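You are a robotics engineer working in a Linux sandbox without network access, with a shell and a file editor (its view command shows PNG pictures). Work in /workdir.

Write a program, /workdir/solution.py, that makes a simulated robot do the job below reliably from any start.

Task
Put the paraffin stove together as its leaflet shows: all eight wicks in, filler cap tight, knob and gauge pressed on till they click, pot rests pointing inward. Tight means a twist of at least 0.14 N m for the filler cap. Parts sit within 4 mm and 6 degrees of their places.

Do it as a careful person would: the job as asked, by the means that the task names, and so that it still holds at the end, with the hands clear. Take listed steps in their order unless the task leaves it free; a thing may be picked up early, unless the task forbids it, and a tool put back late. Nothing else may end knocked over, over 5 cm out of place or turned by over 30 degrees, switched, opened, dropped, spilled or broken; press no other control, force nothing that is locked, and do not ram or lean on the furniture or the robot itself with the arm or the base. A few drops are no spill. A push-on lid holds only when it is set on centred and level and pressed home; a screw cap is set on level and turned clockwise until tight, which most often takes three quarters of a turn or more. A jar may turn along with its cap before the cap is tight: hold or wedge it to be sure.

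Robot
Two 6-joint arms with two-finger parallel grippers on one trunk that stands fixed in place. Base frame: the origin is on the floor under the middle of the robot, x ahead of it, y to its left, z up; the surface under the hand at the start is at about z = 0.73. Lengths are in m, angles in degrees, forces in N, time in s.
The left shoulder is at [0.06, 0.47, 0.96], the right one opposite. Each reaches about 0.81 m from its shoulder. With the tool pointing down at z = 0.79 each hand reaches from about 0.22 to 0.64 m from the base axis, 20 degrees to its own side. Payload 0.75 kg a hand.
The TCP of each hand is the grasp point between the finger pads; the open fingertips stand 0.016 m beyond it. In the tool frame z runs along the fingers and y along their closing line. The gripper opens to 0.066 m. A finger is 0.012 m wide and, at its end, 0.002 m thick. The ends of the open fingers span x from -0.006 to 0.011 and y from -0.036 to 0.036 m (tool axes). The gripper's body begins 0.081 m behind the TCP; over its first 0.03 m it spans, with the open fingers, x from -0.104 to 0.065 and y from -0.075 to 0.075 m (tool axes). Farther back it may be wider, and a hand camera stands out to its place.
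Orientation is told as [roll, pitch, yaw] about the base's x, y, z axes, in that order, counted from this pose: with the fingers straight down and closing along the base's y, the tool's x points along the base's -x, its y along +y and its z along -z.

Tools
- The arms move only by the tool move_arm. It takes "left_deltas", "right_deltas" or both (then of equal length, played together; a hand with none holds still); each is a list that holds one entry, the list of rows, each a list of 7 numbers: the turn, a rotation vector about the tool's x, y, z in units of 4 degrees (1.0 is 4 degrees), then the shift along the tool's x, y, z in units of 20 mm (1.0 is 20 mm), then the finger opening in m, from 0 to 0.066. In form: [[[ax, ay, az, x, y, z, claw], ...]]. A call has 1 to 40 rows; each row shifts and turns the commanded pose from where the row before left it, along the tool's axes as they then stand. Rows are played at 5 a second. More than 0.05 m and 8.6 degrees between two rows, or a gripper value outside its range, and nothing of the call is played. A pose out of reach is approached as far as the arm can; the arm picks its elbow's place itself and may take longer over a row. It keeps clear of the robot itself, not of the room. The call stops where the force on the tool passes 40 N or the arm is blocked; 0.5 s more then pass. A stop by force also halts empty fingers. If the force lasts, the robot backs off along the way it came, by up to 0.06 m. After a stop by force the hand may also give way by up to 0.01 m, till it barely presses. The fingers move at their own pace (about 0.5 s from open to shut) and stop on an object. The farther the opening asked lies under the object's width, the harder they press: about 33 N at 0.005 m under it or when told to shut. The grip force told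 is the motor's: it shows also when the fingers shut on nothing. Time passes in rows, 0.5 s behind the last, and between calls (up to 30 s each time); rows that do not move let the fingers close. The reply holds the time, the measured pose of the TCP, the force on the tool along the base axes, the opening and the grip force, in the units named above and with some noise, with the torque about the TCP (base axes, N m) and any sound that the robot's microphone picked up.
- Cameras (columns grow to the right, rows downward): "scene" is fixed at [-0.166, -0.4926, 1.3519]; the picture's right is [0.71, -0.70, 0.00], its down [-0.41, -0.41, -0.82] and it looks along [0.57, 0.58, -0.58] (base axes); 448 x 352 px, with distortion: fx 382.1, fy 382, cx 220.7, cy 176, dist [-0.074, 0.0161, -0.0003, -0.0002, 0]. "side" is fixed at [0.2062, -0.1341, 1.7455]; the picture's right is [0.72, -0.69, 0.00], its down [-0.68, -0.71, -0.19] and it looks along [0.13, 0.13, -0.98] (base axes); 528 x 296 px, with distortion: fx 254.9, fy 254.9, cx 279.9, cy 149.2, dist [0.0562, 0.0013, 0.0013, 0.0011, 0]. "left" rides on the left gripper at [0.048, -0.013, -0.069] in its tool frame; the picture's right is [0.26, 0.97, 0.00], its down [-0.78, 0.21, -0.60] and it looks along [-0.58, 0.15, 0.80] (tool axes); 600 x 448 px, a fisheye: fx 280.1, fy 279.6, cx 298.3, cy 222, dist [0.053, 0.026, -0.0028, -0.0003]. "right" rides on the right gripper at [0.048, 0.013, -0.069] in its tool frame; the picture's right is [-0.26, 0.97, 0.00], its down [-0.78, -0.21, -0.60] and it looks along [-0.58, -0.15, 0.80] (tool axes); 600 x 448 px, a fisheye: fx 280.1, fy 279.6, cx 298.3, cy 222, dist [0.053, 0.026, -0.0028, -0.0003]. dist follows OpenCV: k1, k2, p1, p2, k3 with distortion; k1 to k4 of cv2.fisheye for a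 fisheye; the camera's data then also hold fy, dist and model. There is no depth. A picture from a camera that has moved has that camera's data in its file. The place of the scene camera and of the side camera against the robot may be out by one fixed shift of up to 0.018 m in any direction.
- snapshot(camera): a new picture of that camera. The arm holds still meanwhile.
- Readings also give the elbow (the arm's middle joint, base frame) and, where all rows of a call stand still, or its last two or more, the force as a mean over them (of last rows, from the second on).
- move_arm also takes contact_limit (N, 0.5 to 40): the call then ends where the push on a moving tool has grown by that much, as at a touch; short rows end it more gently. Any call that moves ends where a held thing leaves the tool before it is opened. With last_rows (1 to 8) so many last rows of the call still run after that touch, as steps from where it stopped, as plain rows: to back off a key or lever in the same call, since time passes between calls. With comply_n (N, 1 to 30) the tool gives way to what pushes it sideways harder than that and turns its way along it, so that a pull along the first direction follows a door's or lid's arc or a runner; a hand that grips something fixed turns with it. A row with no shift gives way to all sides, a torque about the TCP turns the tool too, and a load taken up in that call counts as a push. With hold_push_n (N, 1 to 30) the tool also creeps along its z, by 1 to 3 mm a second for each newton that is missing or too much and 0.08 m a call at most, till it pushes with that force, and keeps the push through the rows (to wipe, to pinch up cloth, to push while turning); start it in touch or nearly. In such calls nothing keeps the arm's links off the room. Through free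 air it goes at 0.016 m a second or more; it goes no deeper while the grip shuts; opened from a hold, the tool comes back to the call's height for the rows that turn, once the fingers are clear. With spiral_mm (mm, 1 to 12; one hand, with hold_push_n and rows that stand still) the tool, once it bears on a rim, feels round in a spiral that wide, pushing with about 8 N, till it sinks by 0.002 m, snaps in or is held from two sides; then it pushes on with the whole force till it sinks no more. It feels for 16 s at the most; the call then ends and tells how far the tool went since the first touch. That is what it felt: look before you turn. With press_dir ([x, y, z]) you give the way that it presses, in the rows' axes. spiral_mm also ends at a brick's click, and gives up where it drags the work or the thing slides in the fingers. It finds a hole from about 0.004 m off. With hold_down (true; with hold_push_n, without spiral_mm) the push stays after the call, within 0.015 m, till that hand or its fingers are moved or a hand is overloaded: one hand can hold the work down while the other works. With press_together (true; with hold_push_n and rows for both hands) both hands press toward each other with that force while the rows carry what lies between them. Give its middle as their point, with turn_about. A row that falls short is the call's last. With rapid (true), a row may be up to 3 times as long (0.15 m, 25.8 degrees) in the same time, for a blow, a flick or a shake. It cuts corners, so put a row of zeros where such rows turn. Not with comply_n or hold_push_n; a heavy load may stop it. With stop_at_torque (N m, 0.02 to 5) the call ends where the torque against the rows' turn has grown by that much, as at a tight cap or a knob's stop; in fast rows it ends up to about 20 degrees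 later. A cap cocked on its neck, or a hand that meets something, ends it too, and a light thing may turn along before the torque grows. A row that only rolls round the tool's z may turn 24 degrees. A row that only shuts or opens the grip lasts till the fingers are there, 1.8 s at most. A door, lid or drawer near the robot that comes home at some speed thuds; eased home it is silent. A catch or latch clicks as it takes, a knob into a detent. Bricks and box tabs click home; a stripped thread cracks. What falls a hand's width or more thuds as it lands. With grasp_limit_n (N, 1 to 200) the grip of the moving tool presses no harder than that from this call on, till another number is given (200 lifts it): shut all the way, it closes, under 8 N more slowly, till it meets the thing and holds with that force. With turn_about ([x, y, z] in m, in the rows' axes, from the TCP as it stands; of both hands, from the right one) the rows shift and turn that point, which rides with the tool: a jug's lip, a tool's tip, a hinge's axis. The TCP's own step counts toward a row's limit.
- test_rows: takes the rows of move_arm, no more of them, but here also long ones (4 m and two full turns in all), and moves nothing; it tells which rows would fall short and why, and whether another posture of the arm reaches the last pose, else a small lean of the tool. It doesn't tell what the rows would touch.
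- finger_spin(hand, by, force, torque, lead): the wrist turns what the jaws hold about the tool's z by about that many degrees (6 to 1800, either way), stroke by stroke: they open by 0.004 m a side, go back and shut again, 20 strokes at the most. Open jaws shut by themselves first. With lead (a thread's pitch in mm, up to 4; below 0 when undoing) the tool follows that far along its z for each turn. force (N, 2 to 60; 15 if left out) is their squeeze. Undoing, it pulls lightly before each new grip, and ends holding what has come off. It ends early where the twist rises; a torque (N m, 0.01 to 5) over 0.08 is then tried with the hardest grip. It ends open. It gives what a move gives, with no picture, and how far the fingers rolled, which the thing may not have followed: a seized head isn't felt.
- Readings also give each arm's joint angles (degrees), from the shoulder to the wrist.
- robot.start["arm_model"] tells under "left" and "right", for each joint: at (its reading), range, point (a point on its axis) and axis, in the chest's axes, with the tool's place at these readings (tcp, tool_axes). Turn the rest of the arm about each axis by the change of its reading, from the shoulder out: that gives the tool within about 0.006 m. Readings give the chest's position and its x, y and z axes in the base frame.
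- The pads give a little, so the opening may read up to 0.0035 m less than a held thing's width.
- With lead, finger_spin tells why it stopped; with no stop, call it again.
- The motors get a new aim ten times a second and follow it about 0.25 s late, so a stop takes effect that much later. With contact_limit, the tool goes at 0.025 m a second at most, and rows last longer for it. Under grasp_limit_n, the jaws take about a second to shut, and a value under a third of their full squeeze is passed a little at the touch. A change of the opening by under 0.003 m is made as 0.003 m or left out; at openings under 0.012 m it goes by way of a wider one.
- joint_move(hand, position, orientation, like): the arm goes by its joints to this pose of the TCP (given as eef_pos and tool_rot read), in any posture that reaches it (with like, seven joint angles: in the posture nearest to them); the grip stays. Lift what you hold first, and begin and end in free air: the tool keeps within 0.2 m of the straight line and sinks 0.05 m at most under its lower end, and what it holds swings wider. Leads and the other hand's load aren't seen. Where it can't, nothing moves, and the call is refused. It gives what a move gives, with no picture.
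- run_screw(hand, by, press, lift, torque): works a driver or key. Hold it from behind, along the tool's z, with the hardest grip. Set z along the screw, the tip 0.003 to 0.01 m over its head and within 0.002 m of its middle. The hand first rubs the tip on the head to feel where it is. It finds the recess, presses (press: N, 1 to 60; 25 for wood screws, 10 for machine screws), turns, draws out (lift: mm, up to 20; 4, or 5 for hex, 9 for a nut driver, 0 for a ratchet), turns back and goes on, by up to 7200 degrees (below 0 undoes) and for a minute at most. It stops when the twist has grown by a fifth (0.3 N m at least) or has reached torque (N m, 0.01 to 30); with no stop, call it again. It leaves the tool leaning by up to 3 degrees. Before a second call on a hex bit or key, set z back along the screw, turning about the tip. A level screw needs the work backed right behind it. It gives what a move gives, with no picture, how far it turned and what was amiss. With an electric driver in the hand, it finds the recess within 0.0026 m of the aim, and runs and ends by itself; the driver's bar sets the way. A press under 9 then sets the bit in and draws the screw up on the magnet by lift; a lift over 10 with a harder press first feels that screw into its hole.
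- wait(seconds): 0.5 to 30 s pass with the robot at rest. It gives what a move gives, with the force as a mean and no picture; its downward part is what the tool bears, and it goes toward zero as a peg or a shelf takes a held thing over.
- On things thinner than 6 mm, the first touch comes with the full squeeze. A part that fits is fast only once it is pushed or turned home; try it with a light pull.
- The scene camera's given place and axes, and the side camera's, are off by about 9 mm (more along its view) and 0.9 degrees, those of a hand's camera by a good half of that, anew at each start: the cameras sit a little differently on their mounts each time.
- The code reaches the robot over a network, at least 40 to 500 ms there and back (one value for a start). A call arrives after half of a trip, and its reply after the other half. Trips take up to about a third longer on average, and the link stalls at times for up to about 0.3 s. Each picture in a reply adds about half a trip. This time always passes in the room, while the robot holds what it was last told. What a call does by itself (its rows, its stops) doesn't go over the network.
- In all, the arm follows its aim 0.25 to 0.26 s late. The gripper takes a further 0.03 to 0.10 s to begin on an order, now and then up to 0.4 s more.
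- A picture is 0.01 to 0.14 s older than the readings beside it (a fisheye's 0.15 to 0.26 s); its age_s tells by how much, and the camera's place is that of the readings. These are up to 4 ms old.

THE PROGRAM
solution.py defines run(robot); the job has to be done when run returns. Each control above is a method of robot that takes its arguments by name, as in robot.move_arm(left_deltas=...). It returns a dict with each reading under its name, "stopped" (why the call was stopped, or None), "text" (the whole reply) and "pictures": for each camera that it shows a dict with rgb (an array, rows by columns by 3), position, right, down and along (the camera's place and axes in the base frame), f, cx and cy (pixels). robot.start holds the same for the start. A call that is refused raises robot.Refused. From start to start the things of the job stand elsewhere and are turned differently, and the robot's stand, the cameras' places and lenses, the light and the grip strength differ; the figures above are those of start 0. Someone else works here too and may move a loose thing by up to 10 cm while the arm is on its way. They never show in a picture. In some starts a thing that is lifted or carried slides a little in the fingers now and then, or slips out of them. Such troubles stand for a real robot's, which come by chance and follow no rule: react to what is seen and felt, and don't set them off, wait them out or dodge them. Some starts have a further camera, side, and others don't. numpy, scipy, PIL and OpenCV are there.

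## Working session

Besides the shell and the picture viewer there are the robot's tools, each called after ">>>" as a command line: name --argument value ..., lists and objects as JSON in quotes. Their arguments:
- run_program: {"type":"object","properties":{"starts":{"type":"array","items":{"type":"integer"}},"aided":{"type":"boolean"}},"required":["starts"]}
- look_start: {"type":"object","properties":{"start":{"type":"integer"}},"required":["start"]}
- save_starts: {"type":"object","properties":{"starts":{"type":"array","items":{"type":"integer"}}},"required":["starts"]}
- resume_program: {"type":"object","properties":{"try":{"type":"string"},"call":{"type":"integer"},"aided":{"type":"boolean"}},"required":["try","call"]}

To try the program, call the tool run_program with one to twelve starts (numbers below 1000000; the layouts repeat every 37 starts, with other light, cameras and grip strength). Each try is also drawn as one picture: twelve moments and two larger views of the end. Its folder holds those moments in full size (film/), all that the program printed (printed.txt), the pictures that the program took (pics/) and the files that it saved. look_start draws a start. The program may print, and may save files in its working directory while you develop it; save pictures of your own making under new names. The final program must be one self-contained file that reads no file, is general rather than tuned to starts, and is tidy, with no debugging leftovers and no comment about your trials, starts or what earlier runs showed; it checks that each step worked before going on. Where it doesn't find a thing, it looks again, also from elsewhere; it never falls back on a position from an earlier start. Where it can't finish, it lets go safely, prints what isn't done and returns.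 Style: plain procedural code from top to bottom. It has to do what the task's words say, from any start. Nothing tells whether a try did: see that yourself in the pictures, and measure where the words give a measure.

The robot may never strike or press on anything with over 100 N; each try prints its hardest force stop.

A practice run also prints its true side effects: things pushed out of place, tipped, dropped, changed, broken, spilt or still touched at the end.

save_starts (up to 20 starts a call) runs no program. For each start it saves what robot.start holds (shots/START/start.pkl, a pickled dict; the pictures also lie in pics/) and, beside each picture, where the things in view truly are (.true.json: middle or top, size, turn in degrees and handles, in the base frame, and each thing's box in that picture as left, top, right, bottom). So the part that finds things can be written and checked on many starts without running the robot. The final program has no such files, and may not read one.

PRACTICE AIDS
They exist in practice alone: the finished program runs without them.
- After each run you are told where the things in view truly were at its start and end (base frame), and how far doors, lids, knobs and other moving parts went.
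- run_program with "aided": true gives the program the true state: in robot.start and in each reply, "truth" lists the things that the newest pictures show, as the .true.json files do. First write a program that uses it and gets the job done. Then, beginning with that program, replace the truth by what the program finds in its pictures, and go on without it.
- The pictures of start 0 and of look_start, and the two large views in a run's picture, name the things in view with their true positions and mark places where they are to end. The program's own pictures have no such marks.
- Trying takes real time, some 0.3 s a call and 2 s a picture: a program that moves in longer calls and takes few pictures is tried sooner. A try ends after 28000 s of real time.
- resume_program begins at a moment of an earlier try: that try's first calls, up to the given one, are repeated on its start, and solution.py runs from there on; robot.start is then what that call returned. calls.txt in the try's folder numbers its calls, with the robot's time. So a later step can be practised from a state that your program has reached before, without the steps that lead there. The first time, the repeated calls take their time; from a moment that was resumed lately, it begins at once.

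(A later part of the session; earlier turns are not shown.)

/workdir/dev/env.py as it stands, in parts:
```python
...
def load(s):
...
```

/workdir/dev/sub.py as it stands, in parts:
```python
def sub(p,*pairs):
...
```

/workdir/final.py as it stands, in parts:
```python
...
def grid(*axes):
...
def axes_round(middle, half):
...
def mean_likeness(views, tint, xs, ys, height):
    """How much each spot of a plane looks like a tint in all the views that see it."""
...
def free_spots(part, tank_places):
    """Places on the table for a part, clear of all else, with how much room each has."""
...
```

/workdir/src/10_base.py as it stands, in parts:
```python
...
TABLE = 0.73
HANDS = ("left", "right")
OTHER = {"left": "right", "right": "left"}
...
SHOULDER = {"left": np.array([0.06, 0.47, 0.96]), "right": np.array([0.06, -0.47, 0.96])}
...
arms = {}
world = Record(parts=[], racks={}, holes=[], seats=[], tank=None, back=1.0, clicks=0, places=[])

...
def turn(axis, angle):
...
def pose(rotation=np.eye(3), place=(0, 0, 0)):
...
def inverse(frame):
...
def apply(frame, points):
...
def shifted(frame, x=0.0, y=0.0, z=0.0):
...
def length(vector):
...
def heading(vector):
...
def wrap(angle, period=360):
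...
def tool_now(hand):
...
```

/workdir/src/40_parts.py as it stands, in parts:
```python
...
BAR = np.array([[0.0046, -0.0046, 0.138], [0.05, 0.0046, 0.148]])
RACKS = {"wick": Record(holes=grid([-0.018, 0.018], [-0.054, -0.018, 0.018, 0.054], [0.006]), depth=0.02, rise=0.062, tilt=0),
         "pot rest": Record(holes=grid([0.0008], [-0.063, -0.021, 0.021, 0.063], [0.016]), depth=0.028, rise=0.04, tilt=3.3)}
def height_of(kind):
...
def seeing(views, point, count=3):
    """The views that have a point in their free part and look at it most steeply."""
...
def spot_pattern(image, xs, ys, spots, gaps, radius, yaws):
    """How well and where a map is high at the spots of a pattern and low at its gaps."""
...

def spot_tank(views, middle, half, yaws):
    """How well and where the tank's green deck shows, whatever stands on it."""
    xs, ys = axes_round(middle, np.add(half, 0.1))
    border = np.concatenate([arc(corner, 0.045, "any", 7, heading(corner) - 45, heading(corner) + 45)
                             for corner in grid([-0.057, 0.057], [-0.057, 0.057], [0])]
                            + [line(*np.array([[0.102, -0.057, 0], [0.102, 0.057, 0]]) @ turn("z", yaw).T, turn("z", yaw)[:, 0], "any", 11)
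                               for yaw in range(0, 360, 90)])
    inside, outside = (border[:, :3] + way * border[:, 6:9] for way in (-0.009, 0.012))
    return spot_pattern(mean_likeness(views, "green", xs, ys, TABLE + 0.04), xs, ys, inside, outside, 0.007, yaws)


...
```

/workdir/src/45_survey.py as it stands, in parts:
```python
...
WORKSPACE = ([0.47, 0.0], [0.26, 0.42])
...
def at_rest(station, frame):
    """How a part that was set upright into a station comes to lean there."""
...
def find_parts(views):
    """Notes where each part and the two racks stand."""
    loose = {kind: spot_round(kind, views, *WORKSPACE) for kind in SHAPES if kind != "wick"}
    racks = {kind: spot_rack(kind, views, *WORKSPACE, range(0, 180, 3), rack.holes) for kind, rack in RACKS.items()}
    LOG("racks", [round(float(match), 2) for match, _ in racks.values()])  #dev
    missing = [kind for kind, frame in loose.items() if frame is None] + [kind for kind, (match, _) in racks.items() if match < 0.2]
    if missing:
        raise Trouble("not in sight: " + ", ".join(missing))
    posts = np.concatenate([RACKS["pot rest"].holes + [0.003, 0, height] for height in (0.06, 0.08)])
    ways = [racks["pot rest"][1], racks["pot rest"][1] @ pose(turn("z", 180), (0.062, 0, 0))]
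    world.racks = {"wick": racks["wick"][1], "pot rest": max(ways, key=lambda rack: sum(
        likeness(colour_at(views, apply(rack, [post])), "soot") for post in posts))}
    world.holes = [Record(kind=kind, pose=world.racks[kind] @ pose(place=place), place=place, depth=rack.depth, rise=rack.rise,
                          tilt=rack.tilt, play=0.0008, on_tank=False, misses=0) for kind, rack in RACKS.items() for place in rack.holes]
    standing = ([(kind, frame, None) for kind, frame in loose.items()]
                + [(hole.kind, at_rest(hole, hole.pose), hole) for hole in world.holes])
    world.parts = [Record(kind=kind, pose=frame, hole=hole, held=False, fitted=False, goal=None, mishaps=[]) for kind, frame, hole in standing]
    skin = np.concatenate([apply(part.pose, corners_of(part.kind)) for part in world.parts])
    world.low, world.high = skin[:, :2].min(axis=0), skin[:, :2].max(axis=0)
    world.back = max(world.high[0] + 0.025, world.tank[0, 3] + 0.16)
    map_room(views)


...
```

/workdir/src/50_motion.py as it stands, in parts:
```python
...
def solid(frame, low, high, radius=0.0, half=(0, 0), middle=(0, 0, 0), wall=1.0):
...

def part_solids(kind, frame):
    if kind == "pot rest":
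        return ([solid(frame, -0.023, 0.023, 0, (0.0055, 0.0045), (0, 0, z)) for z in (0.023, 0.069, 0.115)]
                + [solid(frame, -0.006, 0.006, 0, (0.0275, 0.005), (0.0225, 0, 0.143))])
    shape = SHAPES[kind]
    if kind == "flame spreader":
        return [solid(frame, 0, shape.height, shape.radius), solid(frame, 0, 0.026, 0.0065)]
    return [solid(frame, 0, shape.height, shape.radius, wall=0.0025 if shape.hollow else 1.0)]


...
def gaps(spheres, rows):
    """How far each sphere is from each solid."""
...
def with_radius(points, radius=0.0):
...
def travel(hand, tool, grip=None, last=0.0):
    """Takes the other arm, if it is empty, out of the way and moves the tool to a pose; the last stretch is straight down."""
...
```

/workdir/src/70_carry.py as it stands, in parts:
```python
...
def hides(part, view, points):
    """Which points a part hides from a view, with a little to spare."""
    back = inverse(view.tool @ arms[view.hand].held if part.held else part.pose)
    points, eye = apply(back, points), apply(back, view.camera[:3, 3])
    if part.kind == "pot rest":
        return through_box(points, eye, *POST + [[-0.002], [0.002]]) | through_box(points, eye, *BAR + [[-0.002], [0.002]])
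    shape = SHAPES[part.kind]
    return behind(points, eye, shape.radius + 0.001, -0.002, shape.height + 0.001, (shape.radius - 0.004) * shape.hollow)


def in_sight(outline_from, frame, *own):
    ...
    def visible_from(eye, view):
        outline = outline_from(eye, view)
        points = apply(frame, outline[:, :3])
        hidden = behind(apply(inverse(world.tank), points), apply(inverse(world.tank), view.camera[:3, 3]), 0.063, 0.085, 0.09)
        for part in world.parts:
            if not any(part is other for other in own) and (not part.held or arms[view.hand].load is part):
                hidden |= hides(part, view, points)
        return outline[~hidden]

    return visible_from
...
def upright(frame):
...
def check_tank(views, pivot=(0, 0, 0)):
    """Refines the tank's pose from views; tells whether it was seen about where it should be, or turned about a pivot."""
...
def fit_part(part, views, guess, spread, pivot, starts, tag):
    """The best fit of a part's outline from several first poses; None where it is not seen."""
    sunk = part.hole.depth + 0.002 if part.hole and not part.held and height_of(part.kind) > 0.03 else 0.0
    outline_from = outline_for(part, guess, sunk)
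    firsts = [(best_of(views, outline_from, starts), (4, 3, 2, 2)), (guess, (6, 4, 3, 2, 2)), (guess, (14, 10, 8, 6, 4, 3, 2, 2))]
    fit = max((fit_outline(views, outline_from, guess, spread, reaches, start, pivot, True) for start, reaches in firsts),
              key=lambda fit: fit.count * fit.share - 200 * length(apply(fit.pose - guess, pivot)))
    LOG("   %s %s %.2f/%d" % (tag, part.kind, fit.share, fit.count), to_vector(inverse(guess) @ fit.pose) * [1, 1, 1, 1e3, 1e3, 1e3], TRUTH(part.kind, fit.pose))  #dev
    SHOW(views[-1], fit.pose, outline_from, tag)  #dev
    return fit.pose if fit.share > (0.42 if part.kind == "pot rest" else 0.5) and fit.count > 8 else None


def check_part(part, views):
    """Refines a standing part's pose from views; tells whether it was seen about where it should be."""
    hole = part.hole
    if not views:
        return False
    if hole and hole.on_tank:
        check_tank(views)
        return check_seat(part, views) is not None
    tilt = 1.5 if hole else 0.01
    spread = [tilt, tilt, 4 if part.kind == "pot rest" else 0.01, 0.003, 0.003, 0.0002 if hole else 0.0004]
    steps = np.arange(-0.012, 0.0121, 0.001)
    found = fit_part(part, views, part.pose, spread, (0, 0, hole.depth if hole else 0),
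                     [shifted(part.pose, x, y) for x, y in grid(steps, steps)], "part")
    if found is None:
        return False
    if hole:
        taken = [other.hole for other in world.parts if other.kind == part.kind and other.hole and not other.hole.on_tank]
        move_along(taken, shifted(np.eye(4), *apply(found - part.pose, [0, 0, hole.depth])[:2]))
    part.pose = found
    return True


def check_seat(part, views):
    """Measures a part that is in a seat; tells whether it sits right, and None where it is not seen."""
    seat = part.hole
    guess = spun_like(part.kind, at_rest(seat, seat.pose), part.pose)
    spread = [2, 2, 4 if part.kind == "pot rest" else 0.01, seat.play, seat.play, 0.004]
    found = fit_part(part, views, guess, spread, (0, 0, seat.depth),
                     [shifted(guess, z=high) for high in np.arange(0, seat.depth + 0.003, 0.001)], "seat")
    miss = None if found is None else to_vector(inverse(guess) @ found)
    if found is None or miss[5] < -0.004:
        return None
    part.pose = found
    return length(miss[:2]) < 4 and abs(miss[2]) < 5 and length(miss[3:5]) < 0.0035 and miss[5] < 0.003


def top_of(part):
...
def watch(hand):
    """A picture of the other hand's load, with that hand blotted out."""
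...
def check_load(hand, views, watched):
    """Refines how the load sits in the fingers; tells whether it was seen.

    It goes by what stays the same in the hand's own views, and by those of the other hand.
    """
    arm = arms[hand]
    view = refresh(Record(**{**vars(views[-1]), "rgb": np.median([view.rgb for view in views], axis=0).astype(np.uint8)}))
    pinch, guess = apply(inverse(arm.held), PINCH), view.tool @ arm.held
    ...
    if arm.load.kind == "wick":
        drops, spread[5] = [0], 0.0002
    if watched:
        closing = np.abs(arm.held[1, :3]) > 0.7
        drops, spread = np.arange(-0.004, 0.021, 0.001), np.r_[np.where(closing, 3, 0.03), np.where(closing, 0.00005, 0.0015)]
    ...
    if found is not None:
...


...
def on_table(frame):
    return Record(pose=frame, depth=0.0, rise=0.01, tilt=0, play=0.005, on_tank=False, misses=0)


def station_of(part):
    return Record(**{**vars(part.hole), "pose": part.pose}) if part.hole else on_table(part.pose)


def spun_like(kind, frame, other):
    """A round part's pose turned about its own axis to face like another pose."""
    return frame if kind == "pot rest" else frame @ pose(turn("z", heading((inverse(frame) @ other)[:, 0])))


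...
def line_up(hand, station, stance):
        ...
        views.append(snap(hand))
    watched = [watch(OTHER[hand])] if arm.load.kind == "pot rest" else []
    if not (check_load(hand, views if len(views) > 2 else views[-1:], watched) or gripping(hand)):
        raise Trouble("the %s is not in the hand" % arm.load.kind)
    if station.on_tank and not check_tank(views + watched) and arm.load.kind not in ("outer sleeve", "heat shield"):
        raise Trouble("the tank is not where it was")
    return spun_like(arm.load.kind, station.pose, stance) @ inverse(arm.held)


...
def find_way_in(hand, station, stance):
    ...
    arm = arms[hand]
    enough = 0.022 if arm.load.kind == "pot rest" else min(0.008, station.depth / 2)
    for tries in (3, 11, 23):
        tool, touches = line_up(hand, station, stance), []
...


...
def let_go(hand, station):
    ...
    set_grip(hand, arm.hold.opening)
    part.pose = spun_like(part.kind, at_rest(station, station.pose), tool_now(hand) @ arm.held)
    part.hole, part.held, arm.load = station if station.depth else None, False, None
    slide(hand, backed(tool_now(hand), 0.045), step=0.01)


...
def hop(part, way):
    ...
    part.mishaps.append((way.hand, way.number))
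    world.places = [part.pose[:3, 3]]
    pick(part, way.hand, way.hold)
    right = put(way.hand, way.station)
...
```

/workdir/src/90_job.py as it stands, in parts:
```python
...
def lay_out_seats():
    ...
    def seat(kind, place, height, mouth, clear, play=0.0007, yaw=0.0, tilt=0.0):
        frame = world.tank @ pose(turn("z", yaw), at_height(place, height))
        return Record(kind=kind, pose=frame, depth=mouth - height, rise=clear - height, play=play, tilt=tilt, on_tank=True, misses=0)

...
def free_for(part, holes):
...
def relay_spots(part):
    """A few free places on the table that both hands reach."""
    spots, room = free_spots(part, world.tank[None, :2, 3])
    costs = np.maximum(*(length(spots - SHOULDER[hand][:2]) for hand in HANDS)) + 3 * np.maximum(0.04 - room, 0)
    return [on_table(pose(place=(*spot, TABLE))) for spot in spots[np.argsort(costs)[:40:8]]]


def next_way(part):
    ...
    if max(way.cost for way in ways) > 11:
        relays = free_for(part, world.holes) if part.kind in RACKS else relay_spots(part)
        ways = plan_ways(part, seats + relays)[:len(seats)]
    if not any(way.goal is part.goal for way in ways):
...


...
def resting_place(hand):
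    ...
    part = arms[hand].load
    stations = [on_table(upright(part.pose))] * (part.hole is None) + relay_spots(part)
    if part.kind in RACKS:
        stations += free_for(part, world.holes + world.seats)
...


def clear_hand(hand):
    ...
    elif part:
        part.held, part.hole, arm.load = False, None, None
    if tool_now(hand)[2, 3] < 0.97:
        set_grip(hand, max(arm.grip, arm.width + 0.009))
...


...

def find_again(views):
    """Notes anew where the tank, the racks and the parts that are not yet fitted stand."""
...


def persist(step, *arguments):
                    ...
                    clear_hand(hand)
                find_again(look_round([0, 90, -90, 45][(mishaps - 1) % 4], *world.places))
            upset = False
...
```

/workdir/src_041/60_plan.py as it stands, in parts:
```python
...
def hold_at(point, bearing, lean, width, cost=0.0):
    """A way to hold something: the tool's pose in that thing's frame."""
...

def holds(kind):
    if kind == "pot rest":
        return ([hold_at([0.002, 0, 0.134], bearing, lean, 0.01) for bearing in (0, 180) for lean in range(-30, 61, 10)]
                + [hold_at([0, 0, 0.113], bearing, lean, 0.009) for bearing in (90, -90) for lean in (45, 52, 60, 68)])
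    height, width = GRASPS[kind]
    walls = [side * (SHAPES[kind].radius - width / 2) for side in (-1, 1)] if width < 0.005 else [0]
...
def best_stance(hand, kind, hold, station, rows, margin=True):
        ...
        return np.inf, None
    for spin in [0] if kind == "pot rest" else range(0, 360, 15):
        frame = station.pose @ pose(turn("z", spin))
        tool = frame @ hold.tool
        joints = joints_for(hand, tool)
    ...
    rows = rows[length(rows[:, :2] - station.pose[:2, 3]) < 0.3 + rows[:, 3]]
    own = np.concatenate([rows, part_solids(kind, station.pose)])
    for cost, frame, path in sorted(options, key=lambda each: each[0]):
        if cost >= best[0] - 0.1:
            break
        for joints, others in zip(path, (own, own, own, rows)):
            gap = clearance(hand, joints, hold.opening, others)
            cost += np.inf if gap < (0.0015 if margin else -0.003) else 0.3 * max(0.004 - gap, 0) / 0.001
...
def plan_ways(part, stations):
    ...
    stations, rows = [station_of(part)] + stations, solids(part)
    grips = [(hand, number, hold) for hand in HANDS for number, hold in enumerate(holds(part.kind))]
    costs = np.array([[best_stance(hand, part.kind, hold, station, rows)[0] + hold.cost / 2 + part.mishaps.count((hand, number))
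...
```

```bash
cd /workdir; python3 - <<'EOF'
import sys; sys.path.insert(0,'dev')
from sub import sub
sub('10_base.py','clicks=0, places=[])','clicks=0, wanted=None)')
sub('40_parts.py','''RACKS = {"wick"''','''SPINE = np.concatenate([grid([0], [0], np.linspace(0.005, 0.143, 18)), grid(np.linspace(0.008, 0.045, 6), [0], [0.143])])
FLAT = [pose(turn("x", side), (0, 0, 0.0046)) @ pose(place=(-0.015, 0, -0.08)) for side in (-90, 90)]
RACKS = {"wick"''','''def spot_tank(views''','''def spot_lying(views, middle, half):
    """Rough poses of a pot rest that lies on either side, on the table or higher up."""
    xs, ys = axes_round(middle, np.add(half, 0.1))
    beside = np.concatenate([SPINE[:16] + [side, 0, 0] for side in (-0.014, 0.014)] + [SPINE[19:] + [0, 0, side] for side in (-0.014, 0.014)])
    found = []
    for height in (0, 0.025, 0.05):
        black = mean_likeness(views, "black", xs, ys, TABLE + height + 0.008)
        for flat in FLAT:
            frame = spot_pattern(black, xs, ys, apply(flat, SPINE), apply(flat, beside), 0.004, range(0, 360, 4))[1]
            found.append(shifted(frame @ flat, z=height))
    return found


def spot_tank(views''')
sub('50_motion.py','''def part_solids(kind, frame):
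    if kind == "pot rest":
''','''def part_solids(kind, frame):
    if kind == "pot rest" and lying(frame):
        return [solid(frame, -0.005, 0.005, 0.005, middle=point) for point in SPINE]
    if kind == "pot rest":
''','''def part_solids(kind, frame):''','''def lying(frame):
    return frame[2, 2] < 0.95


def part_solids(kind, frame):''')
sub('60_plan.py','''def holds(kind):
    if kind == "pot rest":
        return ([hold_at([0.002, 0, 0.134], bearing, lean, 0.01) for bearing in (0, 180) for lean in range(-30, 61, 10)]
                + [hold_at([0, 0, 0.113], bearing, lean, 0.009) for bearing in (90, -90) for lean in (45, 52, 60, 68)])
''','''def holds(part):
    kind = part.kind
    if kind == "pot rest":
        flat = [hold_at([0, -0.003 * np.sign(bearing * lean), 0.113], bearing, lean, 0.009, -abs(lean / 25) ** 1.5 + 2 * (abs(lean) > 70))
                for bearing, lean in grid([90, -90], [-120, -90, -60, 52, 60, 68, 76, 90, 120]) if lying(part.pose)]
        return ([hold_at([0.002, 0, 0.134], bearing, lean, 0.01) for bearing in (0, 180) for lean in range(-30, 61, 10)]
                + [hold_at([0, 0, 0.113], bearing, lean, 0.009) for bearing in (90, -90) for lean in (45, 52, 60, 68)] + flat)
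''','''    for spin in [0] if kind == "pot rest" else range(0, 360, 15):
        frame = station.pose @ pose(turn("z", spin))
''','''    for spin in range(0, 360, station.spin if kind == "pot rest" else 15):
        frame = station.pose @ pose(turn("z", spin))
        if spin and kind == "pot rest" and gaps(with_radius(apply(frame, SPINE[8:]), 0.012), rows).min() < 0:
            continue
''','''    own = np.concatenate([rows, part_solids(kind, station.pose)])
    for cost, frame, path in sorted(options, key=lambda each: each[0]):
        if cost >= best[0] - 0.1:
            break
''','''    for cost, frame, path in sorted(options, key=lambda each: each[0]):
        if cost >= best[0] - 0.1:
            break
        own = np.concatenate([rows, part_solids(kind, frame)]) if margin else rows
''','enumerate(holds(part.kind))','enumerate(holds(part))')
sub('45_survey.py','play=0.0008, on_tank=False, misses=0)','play=0.0008, spin=90, on_tank=False, misses=0)')
sub('70_carry.py','''    """The best fit of a part's outline from several first poses; None where it is not seen."""
    sunk = part.hole.depth + 0.002 if part.hole and not part.held and height_of(part.kind) > 0.03 else 0.0
''','''    """The best fit of a part's outline from several first poses; None where it is not seen."""
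    sunk = part.hole.depth + 0.002 if part.hole and not part.held and height_of(part.kind) > 0.03 else 0.0
''','''    return fit.pose if fit.share > (0.42 if part.kind == "pot rest" else 0.5) and fit.count > 8 else None''',
'''    part.share = fit.share
    return fit.pose if (fit.share > 0.42 and fit.count > 50 if part.kind == "pot rest" else fit.share > 0.5 and fit.count > 8) else None''',
'''    steps = np.arange(-0.012, 0.0121, 0.001)
    found = fit_part(part, views''','''    if part.kind == "pot rest" and not hole:
        spread = [5, 5, 5, 0.005, 0.005, 0.005]
    steps = np.arange(-0.012, 0.0121, 0.001)
    found = fit_part(part, views''',
'''    guess = spun_like(part.kind, at_rest(seat, seat.pose), part.pose)
''','''    guess = at_rest(seat, seat.pose if part.kind == "pot rest" else spun_like(part.kind, seat.pose, part.pose))
''','''    if found is None or miss[5] < -0.004:
''','''    if found is None or miss[5] < -0.004 or (part.kind == "pot rest" and length(miss[3:5]) > 0.006):
''','''    return Record(pose=frame, depth=0.0, rise=0.01, tilt=0, play=0.005, on_tank=False, misses=0)


def station_of(part):
    return Record(**{**vars(part.hole), "pose": part.pose}) if part.hole else on_table(part.pose)


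def spun_like(kind, frame, other):
    """A round part's pose turned about its own axis to face like another pose."""
    return frame if kind == "pot rest" else frame @ pose(turn("z", heading((inverse(frame) @ other)[:, 0])))
''','''    return Record(pose=frame, depth=0.0, rise=0.01, tilt=0, play=0.005, spin=360, on_tank=False, misses=0)


def station_of(part):
    station = Record(**{**vars(part.hole), "pose": part.pose, "spin": 360}) if part.hole else on_table(part.pose)
    station.rise += 0.035 * (part.kind == "pot rest" and not part.hole)
    return station


def spun_like(kind, frame, other):
    """A part's pose turned about its own axis to face like another pose; a pot rest turns by quarters."""
    angle = heading((inverse(frame) @ other)[:, 0])
    return frame @ pose(turn("z", angle - wrap(angle, 90) * (kind == "pot rest")))
''','''    part.pose = spun_like(part.kind, at_rest(station, station.pose), tool_now(hand) @ arm.held)
''','''    part.pose = at_rest(station, spun_like(part.kind, station.pose, tool_now(hand) @ arm.held))
''','''    watched = [watch(OTHER[hand])] if arm.load.kind == "pot rest" else []
''','''    watched = [watch(OTHER[hand])] if arm.load.kind == "pot rest" and station.depth else []
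''','''    if station.on_tank and not check_tank(views + watched) and arm.load.kind not in ("outer sleeve", "heat shield"):
''','''    seen = not station.on_tank or check_tank(views + watched) or (watched and check_tank(watched))
    if not seen and arm.load.kind not in ("outer sleeve", "heat shield"):
''','''    enough = 0.022 if arm.load.kind == "pot rest" else min(0.008, station.depth / 2)
''','''    enough = min(station.depth / 2, 0.012) + 0.008 * (arm.load.kind == "pot rest")
''','''    if part.kind == "pot rest":
        travel(OTHER''','''    if part.kind == "pot rest" and station.depth:
        travel(OTHER''','''    world.places = [part.pose[:3, 3]]
''','''    world.wanted = part
''','''    if watched:
        closing''','''    if arm.load.kind == "pot rest":
        closing''')
sub('90_job.py','play=play, tilt=tilt, on_tank=True','play=play, tilt=tilt, spin=360, on_tank=True',
'''    """A few free places on the table that both hands reach."""
    spots, room = free_spots(part, world.tank[None, :2, 3])
    costs = np.maximum(*(length(spots - SHOULDER[hand][:2]) for hand in HANDS)) + 3 * np.maximum(0.04 - room, 0)
    return [on_table(pose(place=(*spot, TABLE))) for spot in spots[np.argsort(costs)[:40:8]]]
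''','''    """A few free places on the table that both hands reach, or for a pot rest ways to lie near the right hand."""
    spots, room = free_spots(part, world.tank[None, :2, 3])
    reach = np.array([length(spots - SHOULDER[hand][:2]) for hand in HANDS])
    if part.kind == "pot rest":
        spots = [spots[(np.abs(distance - 0.42) + 20 * np.maximum(0.05 - room, 0)).argmin()] for distance in reach if len(spots)]
        return [on_table(pose(turn("z", yaw), (*spot, TABLE)) @ flat) for spot in spots for flat in FLAT for yaw in range(0, 360, 45)]
    costs = reach.max(axis=0) + 3 * np.maximum(0.04 - room, 0)
    return [on_table(pose(place=(*spot, TABLE))) for spot in spots[np.argsort(costs)[:40:8]]]
''','''        relays = free_for(part, world.holes) if part.kind in RACKS else relay_spots(part)
''','''        relays = free_for(part, world.holes) + (relay_spots(part) if part.kind not in RACKS or lying(part.pose) else [])
''','''    stations = [on_table(upright(part.pose))] * (part.hole is None) + relay_spots(part)
''','''    stations = [on_table(part.pose if lying(part.pose) else upright(part.pose))] * (part.hole is None) + relay_spots(part)
''','''        part.held, part.hole, arm.load = False, None, None
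''','''        part.held, arm.load = False, None
''','''def find_again(views):''','''def find_slender(part, views):
    """Looks for a wick or pot rest where it was, in the free holes, and for a pot rest also lying about."""
    holes = free_for(part, world.holes + world.seats)
    guesses = [(part.hole, part.pose)] + [(hole, at_rest(hole, hole.pose)) for hole in holes if hole is not part.hole]
    if part.kind == "pot rest":
        guesses += [(None, frame) for frame in [part.pose] + spot_lying(views, *WORKSPACE)]
    found = []
    for hole, frame in guesses:
        trial = Record(kind=part.kind, pose=frame, hole=hole, held=False)
        if check_standing(trial, seeing(views, top_of(trial)), part):
            found.append(trial)
    if found:
        part.pose = max(found, key=lambda trial: trial.share).pose
        near = [hole for hole in holes if length(apply(part.pose - hole.pose, [0, 0, hole.depth])[:2]) < 0.007]
        part.hole = near[0] if near and not lying(part.pose) else None
        LOG("again:", part.kind, part.pose[:3, 3], part.pose[:3, 2], part.hole is not None)  #dev


def find_again(views):''','''    for part in world.parts:
        if not part.fitted and part.kind not in RACKS:
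''','''    for part in world.parts:
        if part is world.wanted and part.kind in RACKS and not part.fitted:
            find_slender(part, views)
        if not part.fitted and part.kind not in RACKS:
''','*world.places)','world.wanted)')
EOF
grep -n "def check_part" -A28 src/70_carry.py
```

```text
102:def check_part(part, views):
103-    """Refines a standing part's pose from views; tells whether it was seen about where it should be."""
104-    hole = part.hole
105-    if not views:
106-        return False
107-    if hole and hole.on_tank:
108-        check_tank(views)
109-        return check_seat(part, views) is not None
110-    tilt = 1.5 if hole else 0.01
111-    spread = [tilt, tilt, 4 if part.kind == "pot rest" else 0.01, 0.003, 0.003, 0.0002 if hole else 0.0004]
112-    if part.kind == "pot rest" and not hole:
113-        spread = [5, 5, 5, 0.005, 0.005, 0.005]
114-    steps = np.arange(-0.012, 0.0121, 0.001)
115-    found = fit_part(part, views, part.pose, spread, (0, 0, hole.depth if hole else 0),
116-                     [shifted(part.pose, x, y) for x, y in grid(steps, steps)], "part")
117-    if found is None:
118-        return False
119-    if hole:
120-        taken = [other.hole for other in world.parts if other.kind == part.kind and other.hole and not other.hole.on_tank]
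121-        move_along(taken, shifted(np.eye(4), *apply(found - part.pose, [0, 0, hole.depth])[:2]))
122-    part.pose = found
123-    return True
124-
125-
126-def check_seat(part, views):
127-    """Measures a part that is in a seat; tells whether it sits right, and None where it is not seen."""
128-    seat = part.hole
129-    guess = at_rest(seat, seat.pose if part.kind == "pot rest" else spun_like(part.kind, seat.pose, part.pose))
130-    spread = [2, 2, 4 if part.kind == "pot rest" else 0.01, seat.play, seat.play, 0.004]
```

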